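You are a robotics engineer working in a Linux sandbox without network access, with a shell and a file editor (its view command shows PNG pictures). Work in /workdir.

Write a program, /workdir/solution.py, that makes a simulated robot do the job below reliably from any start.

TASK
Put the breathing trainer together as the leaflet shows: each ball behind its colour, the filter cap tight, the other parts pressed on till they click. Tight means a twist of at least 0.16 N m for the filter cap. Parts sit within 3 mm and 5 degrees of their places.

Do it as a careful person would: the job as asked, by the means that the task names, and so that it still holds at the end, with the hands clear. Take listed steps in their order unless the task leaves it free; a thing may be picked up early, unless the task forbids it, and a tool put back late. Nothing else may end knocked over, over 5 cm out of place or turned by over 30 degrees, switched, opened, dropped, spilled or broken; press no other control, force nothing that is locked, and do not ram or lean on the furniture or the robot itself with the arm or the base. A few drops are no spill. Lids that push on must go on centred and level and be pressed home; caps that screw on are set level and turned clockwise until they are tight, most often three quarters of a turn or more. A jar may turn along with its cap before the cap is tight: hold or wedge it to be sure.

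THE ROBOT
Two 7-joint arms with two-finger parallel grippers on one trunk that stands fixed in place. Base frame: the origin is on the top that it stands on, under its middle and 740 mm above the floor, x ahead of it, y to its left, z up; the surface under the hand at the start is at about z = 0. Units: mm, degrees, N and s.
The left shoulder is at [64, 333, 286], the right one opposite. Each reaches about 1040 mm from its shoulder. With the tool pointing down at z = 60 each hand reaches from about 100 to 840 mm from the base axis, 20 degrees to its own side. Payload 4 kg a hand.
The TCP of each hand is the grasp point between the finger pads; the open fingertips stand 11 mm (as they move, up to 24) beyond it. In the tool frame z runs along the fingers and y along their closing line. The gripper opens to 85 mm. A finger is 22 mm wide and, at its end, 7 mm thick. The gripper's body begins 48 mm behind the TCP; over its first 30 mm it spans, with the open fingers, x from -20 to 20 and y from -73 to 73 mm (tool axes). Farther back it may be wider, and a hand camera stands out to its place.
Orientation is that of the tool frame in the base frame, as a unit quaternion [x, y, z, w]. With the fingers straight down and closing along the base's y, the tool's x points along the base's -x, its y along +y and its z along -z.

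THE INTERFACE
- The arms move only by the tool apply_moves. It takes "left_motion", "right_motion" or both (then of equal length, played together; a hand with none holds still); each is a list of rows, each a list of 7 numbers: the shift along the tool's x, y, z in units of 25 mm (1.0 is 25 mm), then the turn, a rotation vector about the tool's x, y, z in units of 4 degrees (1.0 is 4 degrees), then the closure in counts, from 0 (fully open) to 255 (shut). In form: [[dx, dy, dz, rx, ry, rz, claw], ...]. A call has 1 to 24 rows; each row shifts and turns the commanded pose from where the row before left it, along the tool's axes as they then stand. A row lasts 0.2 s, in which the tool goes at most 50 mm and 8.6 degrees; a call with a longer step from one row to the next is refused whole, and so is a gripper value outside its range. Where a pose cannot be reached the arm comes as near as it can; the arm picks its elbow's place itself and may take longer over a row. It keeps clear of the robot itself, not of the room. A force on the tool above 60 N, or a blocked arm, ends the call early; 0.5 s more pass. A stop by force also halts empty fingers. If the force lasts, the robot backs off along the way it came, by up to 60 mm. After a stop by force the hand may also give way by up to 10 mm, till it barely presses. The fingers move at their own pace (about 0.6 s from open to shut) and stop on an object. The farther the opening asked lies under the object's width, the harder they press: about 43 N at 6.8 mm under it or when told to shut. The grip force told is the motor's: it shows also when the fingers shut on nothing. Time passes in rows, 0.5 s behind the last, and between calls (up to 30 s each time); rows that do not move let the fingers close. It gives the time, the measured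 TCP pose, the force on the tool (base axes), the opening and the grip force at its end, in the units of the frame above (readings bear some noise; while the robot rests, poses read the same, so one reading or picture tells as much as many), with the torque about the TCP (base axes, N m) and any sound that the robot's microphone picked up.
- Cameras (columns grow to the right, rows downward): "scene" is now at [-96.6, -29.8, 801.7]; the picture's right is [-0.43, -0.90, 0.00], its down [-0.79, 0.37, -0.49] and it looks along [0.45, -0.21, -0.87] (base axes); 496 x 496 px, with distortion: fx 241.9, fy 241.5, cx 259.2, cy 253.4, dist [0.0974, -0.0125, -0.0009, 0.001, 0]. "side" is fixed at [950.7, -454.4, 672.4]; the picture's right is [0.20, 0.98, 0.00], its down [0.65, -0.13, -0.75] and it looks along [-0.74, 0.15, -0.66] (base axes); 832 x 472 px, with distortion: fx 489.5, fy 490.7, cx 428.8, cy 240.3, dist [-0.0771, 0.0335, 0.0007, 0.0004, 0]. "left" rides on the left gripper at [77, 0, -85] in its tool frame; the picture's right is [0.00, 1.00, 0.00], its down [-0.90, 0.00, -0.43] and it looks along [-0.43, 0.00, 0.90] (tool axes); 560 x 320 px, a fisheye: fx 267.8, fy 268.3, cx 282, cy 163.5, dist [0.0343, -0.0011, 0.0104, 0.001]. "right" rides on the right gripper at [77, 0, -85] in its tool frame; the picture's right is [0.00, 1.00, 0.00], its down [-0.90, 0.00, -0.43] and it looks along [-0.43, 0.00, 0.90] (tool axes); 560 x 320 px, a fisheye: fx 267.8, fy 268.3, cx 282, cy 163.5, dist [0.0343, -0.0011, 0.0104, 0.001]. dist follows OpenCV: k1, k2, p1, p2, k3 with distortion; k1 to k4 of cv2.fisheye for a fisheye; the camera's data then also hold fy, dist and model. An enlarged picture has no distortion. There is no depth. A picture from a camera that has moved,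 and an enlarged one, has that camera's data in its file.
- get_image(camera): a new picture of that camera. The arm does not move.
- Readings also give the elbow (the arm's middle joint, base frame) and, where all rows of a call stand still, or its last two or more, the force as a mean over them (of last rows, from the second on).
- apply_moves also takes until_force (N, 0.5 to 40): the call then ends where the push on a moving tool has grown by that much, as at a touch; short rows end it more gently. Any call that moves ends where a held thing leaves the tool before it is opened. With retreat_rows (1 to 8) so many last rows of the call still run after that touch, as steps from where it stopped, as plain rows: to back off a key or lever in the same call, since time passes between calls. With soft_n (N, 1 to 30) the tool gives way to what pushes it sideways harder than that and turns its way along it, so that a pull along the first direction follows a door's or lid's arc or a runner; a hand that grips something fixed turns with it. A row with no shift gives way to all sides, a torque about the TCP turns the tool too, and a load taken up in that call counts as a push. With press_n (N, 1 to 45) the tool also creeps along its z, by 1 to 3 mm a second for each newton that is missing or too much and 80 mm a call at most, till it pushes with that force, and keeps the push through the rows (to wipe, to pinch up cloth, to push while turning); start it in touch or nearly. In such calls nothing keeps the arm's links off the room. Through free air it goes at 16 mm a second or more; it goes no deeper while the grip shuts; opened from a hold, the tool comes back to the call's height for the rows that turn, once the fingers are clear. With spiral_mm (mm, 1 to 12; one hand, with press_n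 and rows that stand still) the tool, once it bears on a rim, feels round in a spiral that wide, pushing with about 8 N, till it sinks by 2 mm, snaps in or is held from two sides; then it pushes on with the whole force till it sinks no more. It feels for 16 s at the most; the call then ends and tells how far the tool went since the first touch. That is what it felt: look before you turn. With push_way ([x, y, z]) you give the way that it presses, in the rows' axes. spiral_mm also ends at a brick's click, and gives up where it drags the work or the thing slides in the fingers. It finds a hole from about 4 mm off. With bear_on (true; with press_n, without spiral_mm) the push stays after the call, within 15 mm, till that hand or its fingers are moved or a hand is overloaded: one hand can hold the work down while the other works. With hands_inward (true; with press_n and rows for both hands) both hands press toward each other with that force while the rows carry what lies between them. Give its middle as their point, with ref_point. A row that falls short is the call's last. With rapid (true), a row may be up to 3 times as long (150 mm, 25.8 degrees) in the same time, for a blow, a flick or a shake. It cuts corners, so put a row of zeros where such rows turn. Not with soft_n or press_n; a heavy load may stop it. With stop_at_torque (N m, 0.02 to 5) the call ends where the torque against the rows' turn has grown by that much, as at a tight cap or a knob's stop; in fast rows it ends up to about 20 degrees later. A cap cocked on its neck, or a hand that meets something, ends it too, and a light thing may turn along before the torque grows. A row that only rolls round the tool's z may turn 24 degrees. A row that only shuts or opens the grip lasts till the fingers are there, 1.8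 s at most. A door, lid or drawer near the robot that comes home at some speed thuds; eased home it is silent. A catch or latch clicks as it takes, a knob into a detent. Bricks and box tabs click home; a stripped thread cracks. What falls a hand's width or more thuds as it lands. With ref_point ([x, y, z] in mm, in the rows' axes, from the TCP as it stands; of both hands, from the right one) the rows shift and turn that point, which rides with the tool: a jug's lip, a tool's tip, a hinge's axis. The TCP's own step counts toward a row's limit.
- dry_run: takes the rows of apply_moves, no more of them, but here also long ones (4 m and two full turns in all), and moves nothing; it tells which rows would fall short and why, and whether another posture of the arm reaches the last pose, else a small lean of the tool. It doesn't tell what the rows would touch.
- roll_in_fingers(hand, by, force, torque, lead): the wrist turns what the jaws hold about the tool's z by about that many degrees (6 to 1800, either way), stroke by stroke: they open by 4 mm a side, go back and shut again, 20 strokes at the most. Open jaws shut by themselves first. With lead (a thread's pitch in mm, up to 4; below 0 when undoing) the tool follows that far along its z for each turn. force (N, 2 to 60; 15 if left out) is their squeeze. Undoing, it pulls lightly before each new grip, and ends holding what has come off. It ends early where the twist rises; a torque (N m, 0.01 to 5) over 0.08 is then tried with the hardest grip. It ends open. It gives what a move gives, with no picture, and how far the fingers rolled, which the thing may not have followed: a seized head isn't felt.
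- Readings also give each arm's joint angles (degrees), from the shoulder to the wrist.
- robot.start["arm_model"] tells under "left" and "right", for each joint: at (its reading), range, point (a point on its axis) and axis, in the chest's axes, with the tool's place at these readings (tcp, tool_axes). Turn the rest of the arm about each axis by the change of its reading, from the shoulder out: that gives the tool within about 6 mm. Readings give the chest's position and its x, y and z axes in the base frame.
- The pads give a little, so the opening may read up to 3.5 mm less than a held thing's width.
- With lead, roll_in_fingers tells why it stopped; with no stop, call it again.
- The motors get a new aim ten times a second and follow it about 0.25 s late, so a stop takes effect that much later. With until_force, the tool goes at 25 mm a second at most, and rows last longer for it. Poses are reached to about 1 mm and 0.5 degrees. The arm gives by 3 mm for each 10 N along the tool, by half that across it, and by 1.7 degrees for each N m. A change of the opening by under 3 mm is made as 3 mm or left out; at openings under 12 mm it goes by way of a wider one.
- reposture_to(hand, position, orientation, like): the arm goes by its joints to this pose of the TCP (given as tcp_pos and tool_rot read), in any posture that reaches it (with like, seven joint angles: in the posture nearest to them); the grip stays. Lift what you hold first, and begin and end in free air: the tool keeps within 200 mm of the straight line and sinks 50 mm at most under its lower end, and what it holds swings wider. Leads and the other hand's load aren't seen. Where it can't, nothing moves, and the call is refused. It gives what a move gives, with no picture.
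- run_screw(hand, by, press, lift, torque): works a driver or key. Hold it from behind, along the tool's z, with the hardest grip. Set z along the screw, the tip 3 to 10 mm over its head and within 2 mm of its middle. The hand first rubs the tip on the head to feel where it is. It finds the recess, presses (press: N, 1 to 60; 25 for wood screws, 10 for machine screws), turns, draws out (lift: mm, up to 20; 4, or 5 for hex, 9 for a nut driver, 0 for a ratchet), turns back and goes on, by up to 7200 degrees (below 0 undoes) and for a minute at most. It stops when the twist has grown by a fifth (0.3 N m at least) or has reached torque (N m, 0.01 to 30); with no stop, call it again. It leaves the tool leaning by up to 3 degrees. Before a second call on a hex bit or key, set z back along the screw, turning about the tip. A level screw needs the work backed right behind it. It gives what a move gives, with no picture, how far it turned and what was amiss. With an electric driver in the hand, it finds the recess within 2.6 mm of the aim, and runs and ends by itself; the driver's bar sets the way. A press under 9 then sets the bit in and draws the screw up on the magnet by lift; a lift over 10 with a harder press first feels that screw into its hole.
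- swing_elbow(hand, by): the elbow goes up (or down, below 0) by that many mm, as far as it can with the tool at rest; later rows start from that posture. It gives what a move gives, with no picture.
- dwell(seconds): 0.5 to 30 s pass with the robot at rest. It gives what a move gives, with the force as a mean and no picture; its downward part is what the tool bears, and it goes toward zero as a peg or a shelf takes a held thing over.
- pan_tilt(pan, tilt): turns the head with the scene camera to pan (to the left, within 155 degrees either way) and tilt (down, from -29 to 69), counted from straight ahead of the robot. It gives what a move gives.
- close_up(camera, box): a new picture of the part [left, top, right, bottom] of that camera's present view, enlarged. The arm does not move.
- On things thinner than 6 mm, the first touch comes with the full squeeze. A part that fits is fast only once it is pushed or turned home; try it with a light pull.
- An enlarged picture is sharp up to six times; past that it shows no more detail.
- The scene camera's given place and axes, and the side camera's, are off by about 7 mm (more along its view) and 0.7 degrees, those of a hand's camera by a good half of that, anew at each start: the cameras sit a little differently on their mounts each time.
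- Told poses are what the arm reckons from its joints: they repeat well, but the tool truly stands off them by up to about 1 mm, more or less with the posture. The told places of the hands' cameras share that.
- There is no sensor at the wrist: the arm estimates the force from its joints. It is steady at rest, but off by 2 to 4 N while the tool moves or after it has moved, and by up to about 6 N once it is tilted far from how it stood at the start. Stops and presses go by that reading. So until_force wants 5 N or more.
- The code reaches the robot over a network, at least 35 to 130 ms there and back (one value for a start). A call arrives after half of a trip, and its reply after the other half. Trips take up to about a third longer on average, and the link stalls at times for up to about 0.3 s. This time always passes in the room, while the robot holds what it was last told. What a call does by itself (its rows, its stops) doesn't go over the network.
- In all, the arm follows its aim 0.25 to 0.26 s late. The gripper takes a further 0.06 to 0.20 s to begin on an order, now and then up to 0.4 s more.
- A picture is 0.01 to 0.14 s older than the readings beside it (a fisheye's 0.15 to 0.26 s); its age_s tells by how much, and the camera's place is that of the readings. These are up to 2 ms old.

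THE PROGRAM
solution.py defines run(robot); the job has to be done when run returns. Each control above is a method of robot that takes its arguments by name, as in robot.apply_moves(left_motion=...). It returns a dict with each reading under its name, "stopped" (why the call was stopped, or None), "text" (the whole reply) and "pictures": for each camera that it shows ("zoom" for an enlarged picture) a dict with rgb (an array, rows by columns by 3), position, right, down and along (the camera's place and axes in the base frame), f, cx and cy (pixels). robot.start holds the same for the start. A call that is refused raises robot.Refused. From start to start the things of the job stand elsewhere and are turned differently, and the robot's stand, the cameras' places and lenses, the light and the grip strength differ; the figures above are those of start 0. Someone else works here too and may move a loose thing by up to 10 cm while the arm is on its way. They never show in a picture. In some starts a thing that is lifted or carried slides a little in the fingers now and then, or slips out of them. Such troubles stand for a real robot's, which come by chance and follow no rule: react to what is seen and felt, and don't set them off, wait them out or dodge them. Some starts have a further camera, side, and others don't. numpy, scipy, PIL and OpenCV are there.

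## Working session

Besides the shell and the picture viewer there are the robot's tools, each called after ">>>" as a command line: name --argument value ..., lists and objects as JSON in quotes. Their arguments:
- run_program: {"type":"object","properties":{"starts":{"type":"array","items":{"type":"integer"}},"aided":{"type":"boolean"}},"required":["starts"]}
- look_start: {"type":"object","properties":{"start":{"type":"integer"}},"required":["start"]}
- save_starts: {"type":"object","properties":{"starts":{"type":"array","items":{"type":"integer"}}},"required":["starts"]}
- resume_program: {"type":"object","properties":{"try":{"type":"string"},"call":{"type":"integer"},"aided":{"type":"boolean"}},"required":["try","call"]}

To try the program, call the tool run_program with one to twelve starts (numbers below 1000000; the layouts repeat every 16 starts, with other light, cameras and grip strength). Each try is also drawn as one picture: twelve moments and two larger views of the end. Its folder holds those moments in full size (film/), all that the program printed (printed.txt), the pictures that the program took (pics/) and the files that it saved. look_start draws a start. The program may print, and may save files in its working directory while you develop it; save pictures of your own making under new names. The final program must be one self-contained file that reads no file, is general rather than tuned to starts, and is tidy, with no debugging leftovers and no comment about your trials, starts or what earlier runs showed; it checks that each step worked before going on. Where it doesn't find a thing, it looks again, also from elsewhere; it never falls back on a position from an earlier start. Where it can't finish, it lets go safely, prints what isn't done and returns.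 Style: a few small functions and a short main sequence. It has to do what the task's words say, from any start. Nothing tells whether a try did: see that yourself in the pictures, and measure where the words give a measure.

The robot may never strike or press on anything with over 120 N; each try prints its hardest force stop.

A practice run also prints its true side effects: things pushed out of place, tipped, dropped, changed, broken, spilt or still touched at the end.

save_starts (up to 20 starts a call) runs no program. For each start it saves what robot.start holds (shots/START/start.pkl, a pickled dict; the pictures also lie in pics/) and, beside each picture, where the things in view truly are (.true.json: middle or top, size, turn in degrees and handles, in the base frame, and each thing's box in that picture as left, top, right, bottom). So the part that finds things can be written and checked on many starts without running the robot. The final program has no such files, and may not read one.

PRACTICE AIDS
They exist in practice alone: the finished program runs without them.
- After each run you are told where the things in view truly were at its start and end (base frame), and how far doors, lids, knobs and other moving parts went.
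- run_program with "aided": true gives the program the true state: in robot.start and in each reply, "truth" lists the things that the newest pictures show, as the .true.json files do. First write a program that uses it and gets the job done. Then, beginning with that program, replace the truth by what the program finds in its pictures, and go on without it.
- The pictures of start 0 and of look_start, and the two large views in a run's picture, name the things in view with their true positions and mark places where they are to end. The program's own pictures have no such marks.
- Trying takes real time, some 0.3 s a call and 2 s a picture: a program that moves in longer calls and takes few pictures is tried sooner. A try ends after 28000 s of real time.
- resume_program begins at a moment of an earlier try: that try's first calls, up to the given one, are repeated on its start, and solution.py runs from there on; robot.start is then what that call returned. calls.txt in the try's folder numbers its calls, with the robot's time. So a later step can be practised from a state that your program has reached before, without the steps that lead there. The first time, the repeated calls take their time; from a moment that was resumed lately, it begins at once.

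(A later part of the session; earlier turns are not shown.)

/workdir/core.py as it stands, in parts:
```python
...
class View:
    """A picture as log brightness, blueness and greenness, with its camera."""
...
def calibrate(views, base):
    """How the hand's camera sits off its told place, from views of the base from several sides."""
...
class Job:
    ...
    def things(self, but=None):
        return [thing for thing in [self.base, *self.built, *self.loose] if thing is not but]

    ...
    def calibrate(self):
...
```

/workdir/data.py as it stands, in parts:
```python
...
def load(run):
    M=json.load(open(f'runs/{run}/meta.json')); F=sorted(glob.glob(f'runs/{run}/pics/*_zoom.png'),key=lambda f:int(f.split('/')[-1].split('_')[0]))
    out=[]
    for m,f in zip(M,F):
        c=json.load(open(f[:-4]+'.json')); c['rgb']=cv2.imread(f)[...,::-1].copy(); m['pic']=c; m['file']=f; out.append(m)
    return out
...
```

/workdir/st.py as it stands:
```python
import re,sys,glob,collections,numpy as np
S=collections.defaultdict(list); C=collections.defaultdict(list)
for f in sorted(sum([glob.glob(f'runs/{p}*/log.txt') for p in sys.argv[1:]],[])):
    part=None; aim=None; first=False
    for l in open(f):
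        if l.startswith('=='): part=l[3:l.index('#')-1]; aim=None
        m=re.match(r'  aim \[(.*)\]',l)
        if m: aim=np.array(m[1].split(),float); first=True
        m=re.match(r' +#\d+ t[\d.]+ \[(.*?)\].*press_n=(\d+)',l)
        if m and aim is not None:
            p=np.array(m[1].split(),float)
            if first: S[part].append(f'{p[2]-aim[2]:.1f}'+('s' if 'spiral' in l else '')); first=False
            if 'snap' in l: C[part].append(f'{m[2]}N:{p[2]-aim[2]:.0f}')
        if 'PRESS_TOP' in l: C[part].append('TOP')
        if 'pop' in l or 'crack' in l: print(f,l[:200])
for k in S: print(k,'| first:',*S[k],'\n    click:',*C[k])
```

View /tmp/m1.png

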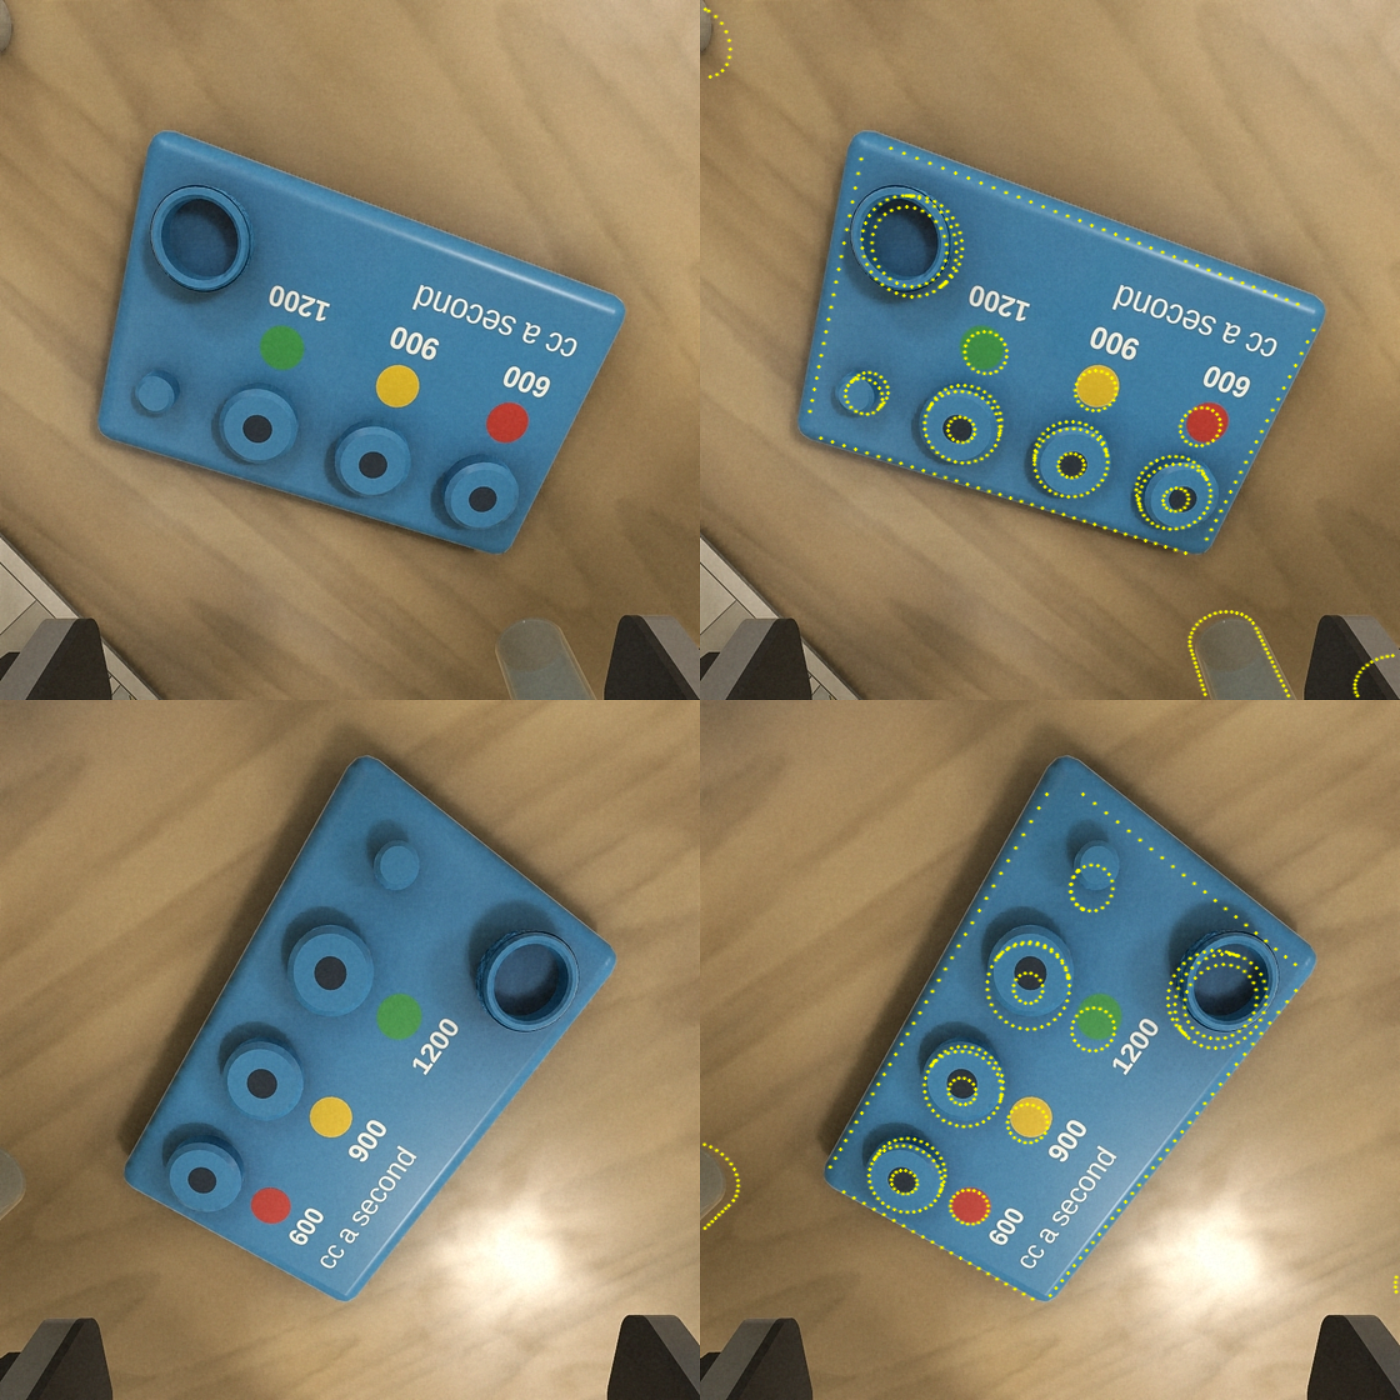

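View /tmp/m.png

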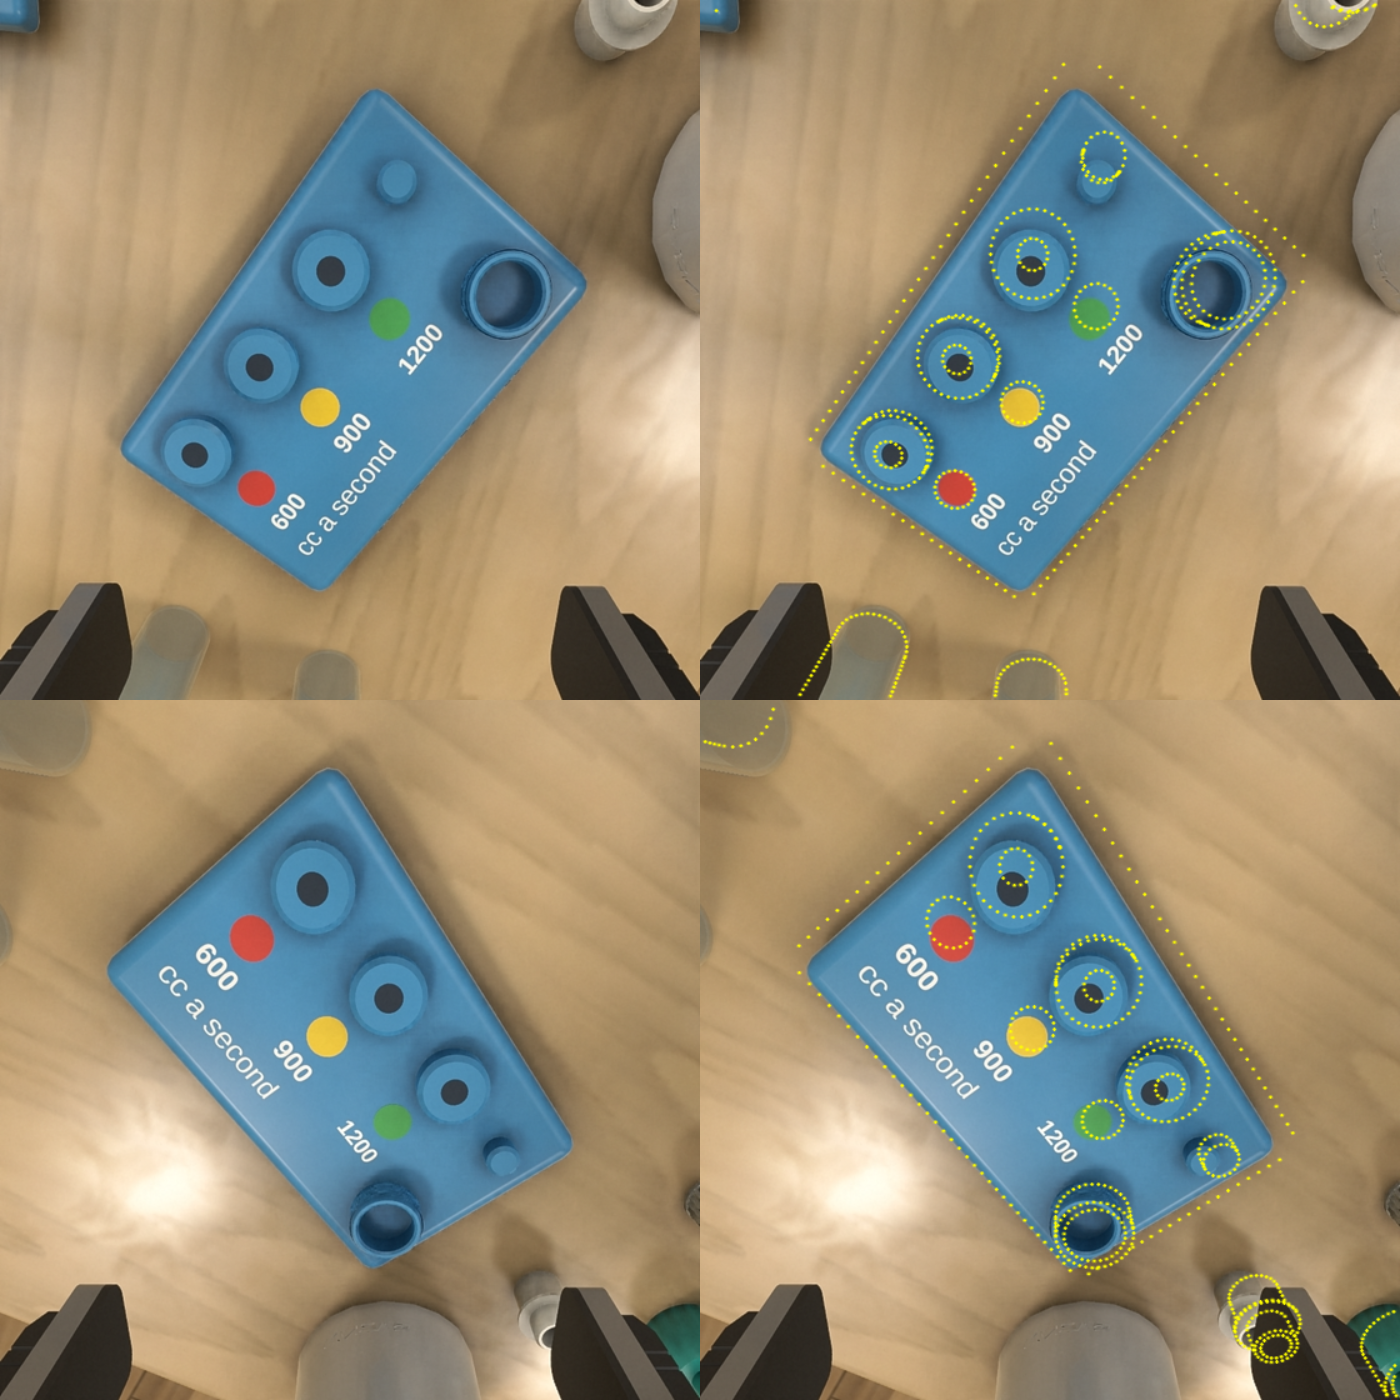

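```bash
cd /workdir && grep -h "mount" runs/01[3-7]*/log.txt | cut -c1-100; cat > /tmp/t8.py <<'E'
import sys; sys.path.insert(0,'/workdir')
import data,glob
from core import *
np.set_printoptions(precision=2,suppress=True,linewidth=200)
for run,ns in (('017_start31',(6,10,18,26,34)),('017_start36',(7,11,19,27,35))):
    D=data.load(run)
    ms=[min((m for m in D if m['n']>=n),key=lambda m:m['n']) for n in ns]
    vs=[View(m['pic'],np.array(m['R'])) for m in ms]
    b=[t for t in data.things(ms[0]['truth']) if t.name=='base'][0]; p=b.p.copy()
    print(run,calibrate(vs,b),b.p-p)
E
python /tmp/t8.py
```

```text
  mount [-4.44, -3.0, 3.54, 0.07, 0.36, -0.42] misfit 0.5
      #108 t245.4 [ 318.9 -366.    51.3] w 38.8 42.1 F [0.1 1.1 1.7] Tz -0.01 press_n=20 stop_at_tor
      #109 t246.5 [ 319.3 -365.9   51.3] w 38.8 42.0 F [ 1.  -1.1 -0.1] Tz 0.08 press_n=20 stop_at_t
  mount [-0.46, -1.66, -1.47, 0.2, 0.07, -1.24] misfit 0.5
      #130 t322.3 [ 296.6 -392.6   49.4] w 38.0 31.8 F [1.3 0.9 2.2] Tz 0.02 press_n=20 stop_at_torq
      #131 t323.7 [ 298.  -392.1   48.5] w 38.0 30.3 F [ 0.2 -0.3 -0.1] Tz -0.04 press_n=20 stop_at_
  mount [1.97, -5.02, 3.43, -0.44, 0.14, -0.1] misfit 0.4
      #107 t249.4 [ 333.7 -382.4   50.2] w 38.0 36.4 F [ 0.7 -0.2  0.5] Tz 0.09 press_n=20 stop_at_t
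      #108 t250.4 [ 334.6 -382.3   50.2] w 38.0 36.1 F [ 0.1 -1.8  0. ] Tz -0.09 press_n=20 stop_at_
  mount [3.13, -5.6, -0.39, 0.44, 0.29, -1.35] misfit 0.5
      #126 t215.2 [173.3 308.5  58.9] w 38.5 44.1 F [1.8 1.3 2.4] Tz 0.09 press_n=20 stop_at_torque=
      #154 t267.0 [170.1 299.1  56.2] w 38.5 44.1 F [ 2.   0.3 -0.1] Tz 0.21 press_n=20 stop_at_torq
      #173 t300.9 [172.1 299.7  55.1] w 38.7 50.4 F [ 2.7  1.7 -0.8] Tz 0.22 press_n=20 stop_at_torq
      #192 t333.5 [173.6 302.5  54.3] w 38.5 44.8 F [2.1 1.1 2.6] Tz 0.08 press_n=20 stop_at_torque=
      #211 t366.8 [173.5 307.2  53.2] w 38.7 49.8 F [-0.4 -0.9  0.3] Tz 0.01 press_n=20 stop_at_torq
      #212 t368.8 [174.2 300.7  52.8] w 38.7 50.0 F [ 0.6 -0.6  1.5] Tz -0.07 press_n=20 stop_at_tor
      #213 t369.8 [174.3 300.5  52.6] w 38.7 50.2 F [ 1.  -0.5  0.8] Tz -0.01 press_n=20 stop_at_tor
  mount [-3.24, -0.1, -0.03, 0.21, 0.67, -1.28] misfit 0.5
      #142 t319.7 [ 302.4 -418.8   51.5] w 38.9 54.6 F [0.6 0.  0.3] Tz 0.2 press_n=20 stop_at_torqu
      #143 t320.6 [ 303.  -418.4   50.7] w 38.3 53.7 F [-0.1 -0.1 -0.5] Tz 0.33 press_n=20 stop_at_t
  mount [3.3, -2.2, -3.89, -0.11, 0.06, 0.05] misfit 0.4
  mount [0.81, -0.27, -4.44, 0.26, 0.4, -1.28] misfit 0.2
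      #130 t327.6 [ 340.2 -355.5   52.1] w 38.4 28.6 F [0.3 0.4 2. ] Tz -0.11 press_n=20 stop_at_tor
      #131 t328.6 [ 340.5 -356.    51.1] w 38.9 29.8 F [ 1.1 -1.4  0.2] Tz -0.03 press_n=20 stop_at_
  mount [-4.84, 0.22, 2.55, 0.12, -0.16, -0.27] misfit 0.4
      #107 t258.2 [ 335.7 -340.4   52. ] w 38.0 41.4 F [ 2.4 -1.8 -0.2] Tz 0.06 press_n=20 stop_at_t
      #108 t259.3 [ 335.4 -340.2   52.1] w 38.0 41.8 F [ 1.9 -2.2  0.1] Tz 0.15 press_n=20 stop_at_t
  mount [-0.22, -1.23, -1.29, 0.06, 0.02, -0.37] misfit 0.4
      #144 t320.3 [ 295.5 -393.4   49.3] w 38.0 31.5 F [-0.7 -0.6  2.4] Tz 0.04 press_n=20 stop_at_t
      #145 t321.8 [ 295.4 -393.6   48.2] w 38.0 30.9 F [-0.4  0.1 -0.3] Tz -0.02 press_n=20 stop_at_
  mount [2.63, -5.85, -0.43, 0.52, 0.37, -1.82] misfit 0.6
      #140 t253.7 [171.9 301.7  56.6] w 38.7 49.9 F [2.3 1.8 1. ] Tz 0.27 press_n=20 stop_at_torque=
      #201 t357.0 [174.  299.2  51.8] w 38.7 45.6 F [ 1.6  0.3 -0.3] Tz -0.05 press_n=20 stop_at_tor
      #202 t358.0 [172.5 298.1  51.5] w 38.7 45.9 F [ 0.4 -0.7  0.5] Tz 0.05 press_n=20 stop_at_torq
  mount [-3.24, -0.42, -0.09, 0.3, 0.68, -1.91] misfit 0.6
      #141 t302.2 [ 300.8 -419.3   53.3] w 38.9 50.3 F [0.2 1.9 1.2] Tz 0.34 press_n=20 stop_at_torq
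      #153 t330.2 [ 301.4 -419.    51.5] w 38.3 43.7 F [0.9 1.8 0.6] Tz 0.36 press_n=20 stop_at_torq
      #154 t331.5 [ 301.3 -418.9   50.4] w 38.3 44.5 F [0.7 2.4 0.2] Tz 0.5 press_n=20 stop_at_torqu
  mount [3.02, -1.96, -3.98, -0.22, 0.12, 0.51] misfit 0.5
      #141 t276.0 [ 243.5 -326.7   55.9] w 38.4 37.3 F [-1.5  4.   2.2] Tz 0.24 press_n=20 stop_at_t
      #172 t335.2 [ 244.8 -325.8   52.7] w 38.4 44.4 F [-1.9  1.3 -0.7] Tz 0.15 press_n=20 stop_at_t
      #173 t336.1 [ 244.  -326.5   52.6] w 38.4 44.8 F [-0.3  1.6  1.5] Tz 0.27 press_n=20 stop_at_t
  mount [-3.08, 2.24, -4.54, -0.06, 0.34, 0.0] misfit 0.7
      #118 t243.6 [ 374.4 -342.3   55.7] w 38.8 42.5 F [-0.5 -0.4  2.4] Tz -0.13 press_n=20 stop_at_
      #141 t304.8 [ 375.6 -342.4   52.6] w 38.4 32.2 F [-0.1 -1.2  1.9] Tz -0.01 press_n=20 stop_at_
      #142 t307.2 [ 375.9 -342.7   51.7] w 38.0 32.9 F [-1.4 -1.2  1.3] Tz -0.22 press_n=20 stop_at_
      #143 t308.2 [ 376.6 -342.2   51.6] w 38.0 33.1 F [-1.5 -0.7  0.3] Tz -0.11 press_n=20 stop_at_
  mount [-3.04, -0.48, 0.1, -0.21, 0.64, -0.0] misfit 0.6
      #145 t321.3 [ 299.7 -422.3   51.2] w 38.3 44.5 F [-0.4  1.9  0.8] Tz 0.25 press_n=20 stop_at_t
      #146 t322.3 [ 300.5 -422.3   51.4] w 38.3 44.5 F [-0.4  2.1  1. ] Tz 0.39 press_n=20 stop_at_t
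  mount [1.16, -0.52, -4.18, -0.11, 0.32, -0.0] misfit 0.3
      #125 t257.5 [ 340.9 -360.5   51.7] w 38.4 28.3 F [ 1.6 -0.1  1.8] Tz -0.03 press_n=20 stop_at_
      #126 t258.7 [ 341.3 -360.7   50.4] w 38.9 30.1 F [ 1.2 -1.1  1.8] Tz -0.03 press_n=20 stop_at_
  mount [-4.93, 0.01, 2.42, 0.0, -0.16, -0.0] misfit 0.5
      #114 t232.3 [ 333.3 -341.6   53.9] w 38.3 47.9 F [ 0.6 -1.4  0.9] Tz 0.18 press_n=20 stop_at_t
      #126 t263.4 [ 332.7 -341.6   51.9] w 38.3 47.7 F [ 1.4 -2.7  0. ] Tz 0.31 press_n=20 stop_at_t
      #127 t264.4 [ 332.8 -341.5   50.5] w 38.9 49.1 F [ 1.4 -2.6 -1.2] Tz 0.12 press_n=20 stop_at_t
  mount [0.78, -1.97, 3.37, -0.16, 0.5, -0.0] misfit 0.5
      #129 t242.5 [ 246.2 -342.8   56.8] w 38.0 28.0 F [-2.1  1.9  1.2] Tz 0.19 press_n=20 stop_at_t
      #166 t313.6 [ 247.7 -344.4   53.9] w 38.4 26.7 F [1.1 3.1 1.3] Tz -0.02 press_n=20 stop_at_tor
      #167 t314.6 [ 247.6 -345.5   53.4] w 38.4 27.8 F [-1.1 -1.1  1. ] Tz 0.03 press_n=20 stop_at_t
  mount [5.84, 0.44, -8.26, 0.08, 0.01, -0.0] misfit 0.9
      #138 t265.5 [ 354.3 -424.    52.1] w 38.0 44.0 F [-1.   2.6 -1.2] Tz 0.02 press_n=20 stop_at_t
      #139 t266.7 [ 354.4 -424.1   51.8] w 38.0 44.6 F [-1.5  0.3 -1.4] Tz 0.03 press_n=20 stop_at_t
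  mount [-1.09, 0.76, -0.28, 0.34, 0.2, 0.0] misfit 0.7
      #109 t220.9 [ 311.8 -361.4   54.8] w 38.8 52.4 F [ 0.7  0.2 -0.8] Tz -0.25 press_n=20 stop_at_
      #110 t221.9 [ 312.  -361.3   54.4] w 38.8 53.2 F [0.8 1.4 2.7] Tz -0.04 press_n=20 stop_at_tor
      #122 t250.3 [ 311.7 -362.6   52.4] w 38.4 41.2 F [-0.4  0.1  1.6] Tz -0.01 press_n=20 stop_at_
      #123 t254.1 [ 311.1 -362.9   51.5] w 38.4 41.4 F [0.  0.2 2.7] Tz -0.15 press_n=20 stop_at_tor
      #124 t255.0 [ 311.2 -362.1   51.7] w 38.4 41.6 F [-1.4 -0.9 -0.2] Tz 0.04 press_n=20 stop_at_t
  mount [0.11, -1.3, 0.89, -0.03, -0.1, -0.0] misfit 0.6
      #170 t318.2 [ 237.8 -356.3   53.4] w 38.8 53.4 F [-0.2  0.6  1.5] Tz -0.03 press_n=20 stop_at_
      #171 t319.1 [ 237.4 -356.6   52.5] w 38.5 50.8 F [-1.1  0.4 -0.2] Tz 0.09 press_n=20 stop_at_t
  mount [4.73, -4.03, -1.6, 0.01, -0.14, -0.0] misfit 0.4
      #121 t239.5 [ 307.8 -372.4   52.3] w 38.8 33.8 F [-0.2  0.2  1.6] Tz 0.1 press_n=20 stop_at_to
      #122 t242.0 [ 307.8 -372.5   51.4] w 38.4 32.8 F [0.2 0.8 1.1] Tz 0.19 press_n=20 stop_at_torq
      #123 t243.1 [ 307.7 -372.2   50.9] w 38.1 25.6 F [-0.8  1.4  0.9] Tz 0.0 press_n=20 stop_at_to
  mount [1.21, 2.51, -0.08, 0.17, -0.07, 0.0] misfit 0.5
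      #121 t253.6 [ 294.6 -349.3   49.6] w 38.4 52.0 F [-1.2 -0.7  4.4] Tz 0.06 press_n=20 stop_at_t
      #122 t254.6 [ 294.9 -349.1   49.4] w 38.4 52.1 F [-1.3  0.7 -0.7] Tz -0.12 press_n=20 stop_at_
017_start31 (array([-5.57, -2.45,  8.67, -0.33,  0.34, -0.  ]), np.float64(0.30957803566909686)) [1.49 0.11 0.  ]
017_start36 (array([  6.13,   1.94, -15.63,   0.08,   0.01,  -0.  ]), np.float64(0.9674425176246098)) [0.19 0.92 0.  ]
```

```bash
cd /workdir && sed -n '/== connector/,$p' runs/017_start25/log.txt | cut -c1-260 | head -40; ls runs | tr '\n' ' '; grep -l "left the tool" runs/*/log.txt; python st.py 017
```

```text
== connector #293 cpu 50
  plan connector H-30 L0 -> H79 L0 cost 0.0
      @ [ 457. -580.  116.] H-30 L0 J[-16  35  24  98 -18  50  18]
    #297 conf connector 0.92 q0.75 [ 456.7 -579.5    0. ] 0.0 err[-0.3  0.5  0. ] tilt0
      #299 t497.0 [ 456.3 -578.6   46.3] w 38.9 0.0 F [-1.  -1.4  0.2] Tz 0.17 until_force=15
    #301 conf connector 0.87 q0.76 [ 456.4 -579.3    0. ] 0.0 err[-0.6  0.7  0. ] tilt0
      #303 t501.3 [ 445.9 -523.5  211.7] w 13.2 0.0 F [ 1.  -1.4 -1.2] Tz 0.16 heard: thud stopped in row 8 (right hand): the held thing left the tool; the commanded pose is now the measured one
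  TRAVEL MISS [ 445.9 -523.5  211.7] [ 333.8 -341.3  140.7] H79 L0 J[-12  22  21  98  -9  61  26]
  UNTWIST
      @ [ 334. -342.  140.] H79 L0 J[ -7  12  -4 131   1  38  81]
  aim None
      @ [ 438. -342.  376.] H0 L9 J[-2 15  0 76  0 97  2]
      @ [ 334. -239.  377.] H90 L9 J[  9   0 -17  94   8  90  63]
    #317 cand connector 0.37 [ 376.9 -160.3    0. ] 0 err[-107.1  387.7   13. ] tilt90
      @ [ 403. -330.  376.] H0 L9 J[-1 10 -1 83  0 96  0]
    #321 cand connector 0.42 [ 364.  -149.4    0. ] 0 err[-120.   398.6   13. ] tilt90
      @ [ 314. -256.  376.] H60 L9 J[  8  -1 -14  96   5  93  38]
      @ [ 558. -405.  384.] H-30 L4 J[ -6  30   7  52  -5 102 -18]
    #329 cand connector 0.43 [ 353.4 -143.6    0. ] 0 err[-130.6  404.4   13. ] tilt90
      @ [ 498. -494.  376.] H-105 L9 J[-13  23  23  67 -17  95 -72]
    #333 cand connector 0.33 [ 467.4 -550.7    0. ] 0 err[-16.6  -2.7  13. ] tilt90
      @ [ 244. -608.  376.] H-60 L9 J[-37   9  24  85  -3  96   1]
      @ [ 395. -662.  377.] H-105 L9 J[-34  27  30  62 -20 101 -46]
      @ [ 450. -220.  376.] H-75 L9 J[ 17  13  11  80 -12  89 -81]
    #345 cand connector 0.32 [ 362.6 -148.     0. ] 0 err[-121.4  400.    13. ] tilt90
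      @ [ 534. -206.  376.] H-45 L9 J[ 13  28   6  57 -10 100 -54]
      @ [ 312. -526.  376.] H15 L9 J[-24   5   9  89   6  92  47]
      @ [ 442. -500.  376.] H60 L9 J[-18  15   0  77   9  90  78]
      @ [186. -10. 376.] H90 L9 J[ 46  13 -32  82   9  96  12]
      @ [ 229. -163.  376.] H-60 L9 J[ 18 -11 -11 104 -11  87 -88]
      @ [ -74. -150.  377.] H-165 L9 J[ 84 -12 -40 102   1  90  71]
      #372 t616.8 [ -31.8 -102.4  490.1] w 13.2 0.0 F [ 1.2 -0.9 -0.3] Tz 0.11 right hand out of reach, approached as far as the arm can: row 13 (row 13: the arm would meet the robot's body; short by 7.0 mm and 5.0 degrees)
  TRAVEL MISS [ -31.8 -102.4  490.1] [241.    2.4 376.2] H0 L9 J[143  -3  24  76   6 114  31]
END clicks 5 cpu 60.229741533
002_start0 003_start0 004_start0 005_start0 006_start0 007_start0 008_start0 009_start0 010_start0 011_start0 012_start1 012_start10 012_start13 012_start3 012_start4 012_start6 013_start17 014_start16 014_start18 014_start20 014_start21 014_start22 014_start24 014_start25 015_start16 015_start20 015_start21 015_start22 016_start21 017_start19 017_start21 017_start24 017_start25 017_start26 017_start27 017_start28 017_start29 017_start30 017_start31 017_start36 017_start39 runs/017_start25/log.txt
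runs/017_start29/log.txt
filter | first: -1.4 2.1 -1.6 -1.0 -0.1 -1.1 1.4 1.6 -1.3 0.8 
    click:
filter cap | first: 0.1 -0.2 0.3 0.1 0.2 -0.1 -0.3 0.1 -0.1 -0.1 
    click:
tube | first: 1.6 1.5 0.7 0.8 0.8 1.1 1.8 1.2 1.2 2.0 1.1 1.0 1.3 1.5 1.0 1.7 1.1 1.0 1.7 1.2 1.0 1.7 1.2 1.2 1.6 1.3 1.2 1.4 1.4 1.4 
    click: 18N:1 45N:-14 18N:-0 35N:-1 26N:-0 26N:-0 30N:30 TOP 26N:-0 35N:-0 35N:-1 26N:0 35N:-5 35N:0 35N:-2 26N:-0 35N:0 35N:-2 26N:0 35N:-1 35N:-1 18N:-0 26N:1 26N:0 26N:0 35N:-6 18N:0 35N:-8 26N:0 35N:-0 35N:-3
pipe | first: 1.2 1.5 1.2 0.9 1.0 0.9 1.0 1.2 1.2 0.8 
    click: 35N:-0 35N:-0 35N:-6 26N:-0 35N:-3 26N:-0 35N:-0 40N:28 TOP 45N:-15 45N:-2
bridge | first: 1.1 4.3 0.7 0.8 0.9 0.5 0.7 0.8 1.3 0.3 
    click: 35N:0 35N:3 45N:-12 26N:-0 35N:-0 26N:-0 26N:-0 18N:-0 35N:0 26N:-1
connector | first: 5.7 4.1 5.0 6.1 3.9 4.5 3.9 4.7 4.7 
    click: 35N:-1 26N:-0 26N:-0 35N:0 18N:-0 26N:-1 26N:-0 26N:0 18N:0
mouthpiece | first: 6.7 5.5 6.5 6.6 5.6 6.6 5.8 5.0 6.0 
    click: 35N:-2 35N:-0 35N:-2 35N:0 35N:-2 45N:-3 26N:0 26N:-0 35N:-0
dust cap | first: 2.0 0.2 1.9 2.5 0.4 1.6 1.6 1.1 1.6 
    click: 26N:0 26N:-1 35N:-4 26N:0 12N:0 26N:0 18N:0 18N:0 18N:1
```

```bash
cd /workdir && grep -c . runs/017*/log.txt; grep -H "UNTWIST\|FIND_BASE\|PRESS_TOP\|spiral\|SEARCH \[\|MISS\|leaflet" runs/017*/log.txt | grep -v "start3[16]" | cut -c1-220; ls runs/017_start25 runs/017_start25/film; tail -30 runs/017_start25/calls.txt
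```

```text
runs/017_start19/log.txt:256
runs/017_start21/log.txt:289
runs/017_start24/log.txt:251
runs/017_start25/log.txt:234
runs/017_start26/log.txt:283
runs/017_start27/log.txt:245
runs/017_start28/log.txt:247
runs/017_start29/log.txt:269
runs/017_start30/log.txt:244
runs/017_start31/log.txt:54
runs/017_start36/log.txt:51
runs/017_start39/log.txt:237
runs/017_start19/log.txt:    #1 cand leaflet 0.66 [ 446.6 -234.9    0. ] -48 err[ -76.4  -66.9 -133. ] tilt0
runs/017_start19/log.txt:  SEARCH ['filter cap']
runs/017_start21/log.txt:    #1 cand leaflet 0.67 [ 378.1 -141.4    0. ] -36 err[ -62.9  -73.4 -133. ] tilt0
runs/017_start21/log.txt:  SEARCH ['pipe']
runs/017_start21/log.txt:  SEARCH ['pipe']
runs/017_start21/log.txt:  SEARCH ['pipe']
runs/017_start21/log.txt:  SEARCH ['pipe']
runs/017_start24/log.txt:    #1 cand leaflet 0.55 [ 456.4 -210.6    0. ] -52 err[ -82.6  -52.6 -133. ] tilt0
runs/017_start24/log.txt:  PRESS_TOP
runs/017_start25/log.txt:    #1 cand leaflet 0.58 [ 314.1 -129.8    0. ] -36 err[ -54.9  -83.8 -133. ] tilt0
runs/017_start25/log.txt:  TRAVEL MISS [ 445.9 -523.5  211.7] [ 333.8 -341.3  140.7] H79 L0 J[-12  22  21  98  -9  61  26]
runs/017_start25/log.txt:  UNTWIST
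runs/017_start25/log.txt:  TRAVEL MISS [ -31.8 -102.4  490.1] [241.    2.4 376.2] H0 L9 J[143  -3  24  76   6 114  31]
runs/017_start26/log.txt:    #1 cand leaflet 0.56 [ 348.8 -147.7    0. ] -43 err[ -44.2  -64.7 -133. ] tilt0
runs/017_start26/log.txt:  TRAVEL MISS [ 227.4 -533.2  134.6] [ 225.8 -533.   119.1] H-50 L5 J[-175  -48  -85  128  -48   71   66]
runs/017_start26/log.txt:  TRAVEL MISS [ 229.1 -532.4  131.7] [ 227.2 -533.   119.1] H-50 L5 J[-175  -50  -84  128  -49   72   67]
runs/017_start26/log.txt:  TRAVEL MISS [ 344.2 -584.3  189.7] [ 331.  -641.3   97.8] H-50 L5 J[-176  -52  -89  102  -48   87   56]
runs/017_start26/log.txt:  UNTWIST
runs/017_start27/log.txt:    #1 cand leaflet 0.60 [ 485.7 -178.3    0. ] -36 err[ -49.3  -57.3 -133. ] tilt0
runs/017_start27/log.txt:  SEARCH ['filter']
runs/017_start28/log.txt:    #1 cand leaflet 0.65 [ 472.  -262.8    0. ] -40 err[ -52.   -63.8 -133. ] tilt0
runs/017_start29/log.txt:    #1 cand leaflet 0.70 [ 437.9 -203.3    0. ] -51 err[ -61.1  -50.3 -133. ] tilt0
runs/017_start29/log.txt:  TRAVEL MISS [ 280.9 -332.7  188.9] [ 281.9 -329.8  155.5] H31 L0 J[-113  -30  -77  130  -33   67    4]
runs/017_start29/log.txt:  UNTWIST
runs/017_start29/log.txt:  PRESS_TOP
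runs/017_start30/log.txt:    #1 cand leaflet 0.58 [ 438.2 -201.6    0. ] -43 err[ -56.8  -53.6 -133. ] tilt0
runs/017_start39/log.txt:    #1 cand leaflet 0.59 [ 365.8 -198.8    0. ] -45 err[ -66.2  -75.8 -133. ] tilt0
runs/017_start25:
calls.txt
film
film.png
log.txt
meta.json
pics
printed.txt
solution.py

runs/017_start25/film:
00_0s.png
01_34s.png
02_67s.png
03_100s.png
04_134s.png
05_171s.png
06_221s.png
07_284s.png
08_353s.png
09_418s.png
10_522s.png
11_620s.png
346 568.0 s apply_moves
347 568.8 s apply_moves
348 569.6 s apply_moves
349 569.7 s close_up
350 574.4 s apply_moves
351 575.1 s apply_moves
352 575.9 s apply_moves
353 576.0 s close_up
354 579.5 s apply_moves
355 580.2 s apply_moves
356 581.0 s apply_moves
357 581.1 s close_up
358 586.6 s apply_moves
359 587.4 s apply_moves
360 588.2 s apply_moves
361 588.3 s close_up
362 594.3 s apply_moves
363 595.5 s apply_moves
364 596.3 s apply_moves
365 597.1 s apply_moves
366 597.1 s close_up
367 603.1 s apply_moves
368 608.3 s apply_moves
369 609.1 s apply_moves
370 609.9 s apply_moves
371 610.0 s close_up
372 616.8 s apply_moves
373 617.6 s apply_moves
374 619.1 s apply_moves
375 619.8 s apply_moves
```

```bash
cd /workdir && grep -B6 -A26 "left the tool" runs/017_start29/log.txt | cut -c1-250; echo ======; sed -n '/== pipe/,/== bridge/p' runs/017_start21/log.txt | cut -c1-200
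```

```text
    #310 conf base 0.94 q0.55 [ 227.4 -290.4    0.4] -58.6 err[-0.6 -0.4  0.4] tilt0
  aim [ 282.9 -330.8  120.4]
      #312 t513.1 [ 283.8 -330.6  121.6] w 18.9 38.0 F [1.2 0.6 9.6] Tz 0.04 press_n=12
      #313 t514.5 [ 284.  -330.9  121.5] w 18.9 38.4 F [-0.1  1.3 18.7] Tz 0.14 press_n=18
      #314 t515.8 [ 284.8 -331.7  119.7] w 18.9 38.5 F [-0.9  0.2 23.6] Tz 0.1 press_n=26
      #315 t517.2 [ 284.9 -331.8  112.1] w 18.9 37.1 F [-0.1 -0.7 22.7] Tz 0.1 press_n=35
      #319 t522.7 [ 280.9 -332.7  188.9] w 0.0 43.9 F [ 1.3  0.6 -0.4] Tz -0.01 stopped in row 3 (right hand): the held thing left the tool; the commanded pose is now the measured one
  TRAVEL MISS [ 280.9 -332.7  188.9] [ 281.9 -329.8  155.5] H31 L0 J[-113  -30  -77  130  -33   67    4]
  UNTWIST
      @ [ 282. -330.  155.] H31 L0 J[-10   3 -10 137   1  40  30]
      #324 t534.5 [ 283.4 -329.4  149.8] w 0.0 44.4 F [-0.4 -0.5 16.2] Tz -0.03 press_n=15
      #325 t535.8 [ 284.7 -329.8  149.7] w 0.0 44.8 F [-1.3 -0.6 29.3] Tz -0.01 press_n=30
      #326 t537.2 [ 282.6 -329.4  148.5] w 0.0 44.7 F [-5.6 -1.9 39.8] Tz -0.05 press_n=40 heard: snap
  PRESS_TOP
== bridge #327 cpu 52
  plan bridge H-19 L5 -> H-59 L5 cost 0.0
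      @ [ 548. -508.  103.] H-19 L5 J[-18  43   5  82  -4  59   4]
    #331 conf bridge 0.98 q0.87 [ 546.6 -507.5    0. ] -19.4 err[-0.4 -0.5  0.1] tilt0
      #333 t546.6 [ 547.2 -507.2   33.3] w 54.9 0.1 F [2.3 0.3 0.3] Tz 0.11 until_force=15
    #335 conf bridge 0.97 q0.77 [ 546.6 -507.5    0. ] -19.3 err[-0.4 -0.5  0.1] tilt0
      @ [ 250. -277.  189.] H-59 L5 J[  9  -4   1 136  -6  51 -63]
    inhand8 bridge q0.80 fwd -0.2 side 0.7 z -0.3 pitch -0.3 err[-0.5 -0.6  0.1] tilt0
    inhand2 bridge q0.79 fwd -0.3 side 0.6 z -0.1 pitch -0.2 err[-0.5 -0.6  0.2] tilt0
    #340 conf base 0.94 q0.65 [ 228.2 -290.9    0.3] -58.4 err[-0.8 -0.9  0.3] tilt0
  aim [ 251.  -277.2  150.7]
      #342 t559.4 [ 251.3 -276.7  151.5] w 38.1 53.5 F [-1.6  0.5 13.4] Tz 0.1 press_n=12
      #343 t560.7 [ 251.1 -276.8  150.6] w 38.1 53.5 F [-2.4  0.2 15.5] Tz 0.13 press_n=18 heard: snap
== connector #345 cpu 52
  plan connector H-40 L15 -> H42 L15 cost 0.0
      @ [ 459. -535.  118.] H-40 L15 J[-23  41  10  86  -9  69  -4]
    #349 conf connector 0.89 q0.88 [ 457.5 -531.2    0. ] 0.0 err[-0.5 -0.2  0. ] tilt0
      #351 t572.7 [ 461.1 -534.    47.6] w 38.8 0.0 F [-0.4 -0.1  0.4] Tz 0.0 until_force=15
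    #353 conf connector 0.92 q0.79 [ 457.2 -530.5    0. ] 0.0 err[-0.8  0.5  0. ] tilt0
======
== pipe #270 cpu 50
  plan pipe H30 L0 -> H-41 L0 cost 0.0
      @ [ 464. -460.  170.] H30 L0 J[ 13  29  44 104 -24  57  71]
    #274 conf pipe 0.50 q0.54 [ 462.5 -458.8    0. ] 0.0 err[ 0.5  0.2 -0.5] tilt0
      #276 t499.8 [ 462.1 -459.5   98.8] w 34.8 0.0 F [0.3 1.5 0.9] Tz 0.25 until_force=15
    #278 conf pipe -0.06 q0.74 [ 462.1 -458.5    0. ] 0.0 err[ 0.1  0.5 -0.5] tilt0
      @ [ 534. -478.  384.] H-15 L4 J[  8  35  58  55 -29 106  23]
    #283 cand pipe 0.84 [ 462.7 -459.6    0. ] 0 err[ 0.7 -0.6 -0.5] tilt0
  SEARCH ['pipe']
  plan pipe H20 L0 -> H-41 L0 cost 0.0
      @ [ 463. -460.  169.] H20 L0 J[ 15  30  48 104 -25  58  63]
    #287 conf pipe 0.62 q0.59 [ 462.6 -458.7    0. ] 0.0 err[ 0.6  0.3 -0.5] tilt0
      #289 t515.2 [ 462.4 -458.7   99.8] w 34.8 0.1 F [0.6 2.  2.3] Tz 0.15 until_force=15
    #291 conf pipe 0.06 q0.71 [ 462.  -458.5    0. ] 0.0 err[-0.   0.5 -0.5] tilt0
    #291 cand pipe 0.31 [ 427.3 -496.6    0. ] 0 err[-34.7 -37.6  -0.5] tilt0
      @ [ 533. -477.  384.] H-15 L4 J[  8  35  56  55 -28 106  22]
    #296 cand pipe 0.84 [ 462.6 -459.7    0. ] 0 err[ 0.6 -0.7 -0.5] tilt0
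  SEARCH ['pipe']
  plan pipe H40 L0 -> H-41 L0 cost 0.0
      @ [ 462. -461.  169.] H40 L0 J[ 12  28  43 104 -23  57  81]
    #300 conf pipe 0.48 q0.57 [ 462.8 -458.6    0. ] 0.0 err[ 0.8  0.4 -0.5] tilt0
      #302 t531.3 [ 463.4 -458.6   99.2] w 35.1 0.0 F [-0.1  1.7  0.8] Tz 0.24 until_force=15
    #304 conf pipe -0.08 q0.77 [ 462.1 -458.6    0. ] 0.0 err[ 0.1  0.4 -0.5] tilt0
      @ [ 532. -477.  384.] H-15 L4 J[  8  35  57  55 -28 107  22]
    #309 cand pipe 0.84 [ 462.6 -459.7    0. ] 0 err[ 0.6 -0.7 -0.5] tilt0
  SEARCH ['pipe']
  plan pipe H40 L0 -> H-41 L0 cost 0.0
      @ [ 463. -460.  168.] H40 L0 J[ 12  28  42 104 -22  56  80]
    #313 conf pipe 0.44 q0.57 [ 462.8 -458.5    0. ] 0.0 err[ 0.8  0.5 -0.5] tilt0
      #315 t547.4 [ 462.7 -458.5   99.3] w 35.1 0.0 F [0.1 0.8 0.7] Tz 0.35 until_force=15
    #317 conf pipe -0.07 q0.76 [ 462.1 -458.6    0. ] 0.0 err[ 0.1  0.4 -0.5] tilt0
      @ [ 533. -479.  384.] H-15 L4 J[  8  35  58  55 -28 106  22]
    #322 cand pipe 0.83 [ 462.8 -460.     0. ] 0 err[ 0.8 -1.  -0.5] tilt0
  SEARCH ['pipe']
  plan pipe H-90 L0 -> H-41 L0 cost 0.0
      @ [ 462. -460.  170.] H-90 L0 J[ 28  42  76 105 -44  70 -28]
    #326 conf pipe 0.95 q0.86 [ 462.  -458.5    0. ] 0.0 err[ 0.   0.5 -0.5] tilt0
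      #328 t563.9 [ 462.5 -458.6   99.2] w 34.8 0.0 F [-0.5  1.2  0.9] Tz 0.26 until_force=15
    #330 conf pipe 0.84 q0.79 [ 462.6 -457.8    0. ] 0.0 err[ 0.6  1.2 -0.5] tilt0
      @ [ 341. -387.  160.] H-41 L0 J[ 48  20  75 129 -27  49   4]
    inhand8 pipe q0.63 fwd -1.6 side -0.2 z 4.7 pitch -0.7 err[ 2.3 -1.8  4.3] tilt0
    inhand2 pipe q0.51 fwd -0.1 side -0.0 z 0.4 pitch 0.3 err[ 0.4 -0.3 -0. ] tilt0
    #335 conf base 0.83 q0.49 [ 275.  -364.3    0.2] -40.4 err[-0.   0.7  0.2] tilt0
  aim [ 339.4 -385.   119.1]
      #337 t577.0 [ 339.8 -385.6  120.6] w 18.8 57.6 F [-0.9  2.9 12.4] Tz 0.14 press_n=12
      #338 t578.4 [ 339.9 -385.7  120.5] w 18.8 56.8 F [-1.1  2.6 18.4] Tz 0.15 press_n=18
      #339 t579.8 [ 340.4 -386.1  120.3] w 18.8 56.6 F [-2.1  2.5 24.2] Tz 0.21 press_n=26
      #340 t581.2 [ 340.6 -386.5  119. ] w 18.8 56.3 F [-3.2  1.7 33.6] Tz 0.14 press_n=35 heard: snap
== bridge #342 cpu 55
```

```bash
cd /workdir && grep "@\|==\|MISS\|UNTW\|reach" runs/017_start26/log.txt | cut -c1-230 | tail -62
```

```text
      @ [ 298. -489.  110.] H-30 L15 J[  5  34  54 120 -27  57  36]
      @ [ 247. -345.  103.] H-1 L15 J[ 35  23  49 137 -20  44  30]
== filter cap #67 cpu 42
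      @ [ 442. -463.  104.] H-40 L15 J[  8  46  52  98 -37  72  17]
      @ [ 247. -343.  112.] H9 L15 J[ 38  21  49 137 -16  44  32]
      @ [ 244. -341.   99.] H60 L16 J[ 46  19  38 143   2  32  50]
      @ [ 243. -340.   98.] H60 L16 J[ 19  17   4 142  18  34  29]
      @ [ 245. -341.   99.] H60 L16 J[ 13  17  -3 142  22  35  24]
      @ [ 245. -341.   97.] H60 L16 J[  8  18  -9 141  24  36  22]
      @ [ 245. -342.   96.] H60 L16 J[  4  18 -13 141  26  36  19]
      @ [ 246. -341.   96.] H60 L16 J[  1  19 -17 141  28  37  16]
      @ [ 245. -343.   95.] H60 L16 J[ -5  20 -24 141  32  38  13]
      @ [ 244. -342.   94.] H60 L16 J[-12  22 -33 141  36  39   7]
      @ [ 245. -342.   93.] H60 L16 J[-14  22 -36 141  37  40   6]
== tube #169 cpu 44
      @ [ 149. -162.  170.] H60 L10 J[  7  11 -60 132   9  54 -14]
      @ [ 262. -216.  160.] H28 L10 J[ -7  15 -43 127  11  53 -14]
      @ [ 244. -217.  158.] H28 L10 J[ -6  13 -43 129  10  51 -15]
== tube #193 cpu 45
      @ [ 194. -101.  169.] H60 L5 J[ 15  17 -54 124  16  52 -19]
      @ [ 262. -258.  159.] H-45 L5 J[-24   5 -39 135  -2  43 -59]
== tube #213 cpu 46
      @ [122.  10. 168.] H0 L5 J[ 36  25 -52 115  19  51 -98]
      @ [ 280. -295.  158.] H-55 L5 J[-24   6 -29 134  -2  43 -58]
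== red ball #232 cpu 46
      @ [  55. -205.  110.] H90 L25 J[ 49  32 -56 137  24  52 -36]
      @ [ 244. -209.  184.] H75 L25 J[  5  26 -57 119  27  74  -3]
      @ [ 209. -226.  221.] H15 L-11 J[-20 -28 -34 139 -19  55  12]
== yellow ball #253 cpu 46
      @ [  -6. -131.  109.] H150 L10 J[ -15  -30 -109  136  -29   44   78]
      @ [ 264. -256.  183.] H-25 L10 J[-26   7 -40 128  -2  54 -38]
      @ [ 225. -255.  220.] H0 L-11 J[-19 -25 -31 139 -13  53  -4]
== green ball #275 cpu 47
      @ [  20. -168.  110.] H150 L25 J[ -19  -31 -124  134  -10   48   53]
      @ [ 283. -296.  184.] H-35 L25 J[-136  -38  -99  119  -34   86   21]
      @ [ 244. -293.  221.] H0 L-11 J[-63 -34 -39 139 -29  62  41]
== pipe #298 cpu 48
      @ [ 384. -358.  170.] H-20 L0 J[-133  -32 -102  119  -36   59   29]
      @ [ 294. -326.  159.] H-65 L0 J[-114  -38  -78  134  -42   64   -4]
== bridge #318 cpu 48
      @ [ 588. -442.  103.] H-7 L0 J[-165  -54 -123   82  -47   69   42]
      @ [ 268. -270.  187.] H-66 L0 J[-92 -38 -67 133 -38  70 -20]
== connector #338 cpu 48
      @ [ 456. -383.  118.] H-10 L10 J[-154  -46 -119  100  -38   70   37]
      @ [ 247. -344.  141.] H26 L10 J[-125  -17 -111  136  -13   46   49]
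== mouthpiece #358 cpu 49
      #360 t601.9 [ 227.4 -533.2  134.6] w 33.6 0.1 F [-1.   2.7  1.9] Tz 0.16 right hand out of reach, approached as far as the arm can: row 2 (row 2: joint 1 at its end (1 is at the shoulder); short by 15.0 mm and 0.0 degrees)
  TRAVEL MISS [ 227.4 -533.2  134.6] [ 225.8 -533.   119.1] H-50 L5 J[-175  -48  -85  128  -48   71   66]
      #363 t603.7 [ 228.1 -531.5  127. ] w 33.6 0.0 F [-0.6  0.7  1.8] Tz 0.19 right hand out of reach, approached as far as the arm can: row 1 (row 1: joint 1 at its end (1 is at the shoulder); short by 18.0 mm and 0.0 degrees)
      #364 t604.6 [ 228.9 -532.2  125. ] w 33.6 0.0 F [-1.6  0.2  2.5] Tz 0.12 until_force=15 right hand out of reach, approached as far as the arm can: row 1 (row 1: joint 1 at its end (1 is at the shoulder); short by 37.0 mm and
      #371 t611.3 [ 229.1 -532.4  131.7] w 34.4 0.0 F [-0.5  0.3  1.5] Tz 0.15 right hand out of reach, approached as far as the arm can: row 2 (row 2: joint 1 at its end (1 is at the shoulder); short by 13.0 mm and 0.0 degrees)
  TRAVEL MISS [ 229.1 -532.4  131.7] [ 227.2 -533.   119.1] H-50 L5 J[-175  -50  -84  128  -49   72   67]
      #374 t613.2 [ 229.8 -532.6  129.5] w 34.4 0.1 F [-1.2  1.1  1.1] Tz 0.23 right hand out of reach, approached as far as the arm can: row 1 (row 1: joint 1 at its end (1 is at the shoulder); short by 21.0 mm and 0.0 degrees)
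      #375 t614.0 [ 231.2 -532.8  126.9] w 34.4 0.1 F [-0.3  0.4  3. ] Tz 0.24 until_force=15 right hand out of reach, approached as far as the arm can: row 1 (row 1: joint 1 at its end (1 is at the shoulder); short by 38.0 mm and
      @ [ 228. -531.  120.] H30 L10 J[-168  -35 -103  131  -34   45  117]
      @ [ 247. -343.  182.] H25 L10 J[-118  -56  -63  131  -37   83  100]
== dust cap #400 cpu 50
      #401 t649.8 [ 344.2 -584.3  189.7] w 40.3 0.0 F [ 0.5 -0.2  0.9] Tz -0.09 right hand out of reach, approached as far as the arm can: row 17 (row 17: joint 1 at its end (1 is at the shoulder); short by 13.0 mm and 3.0 degrees
  TRAVEL MISS [ 344.2 -584.3  189.7] [ 331.  -641.3   97.8] H-50 L5 J[-176  -52  -89  102  -48   87   56]
  UNTWIST
      @ [ 331. -641.   98.] H-50 L5 J[-52  33  -4 105   2  48  -3]
      @ [ 246. -344.  183.] H-5 L5 J[-26  -1 -21 134   0  52   0]
```

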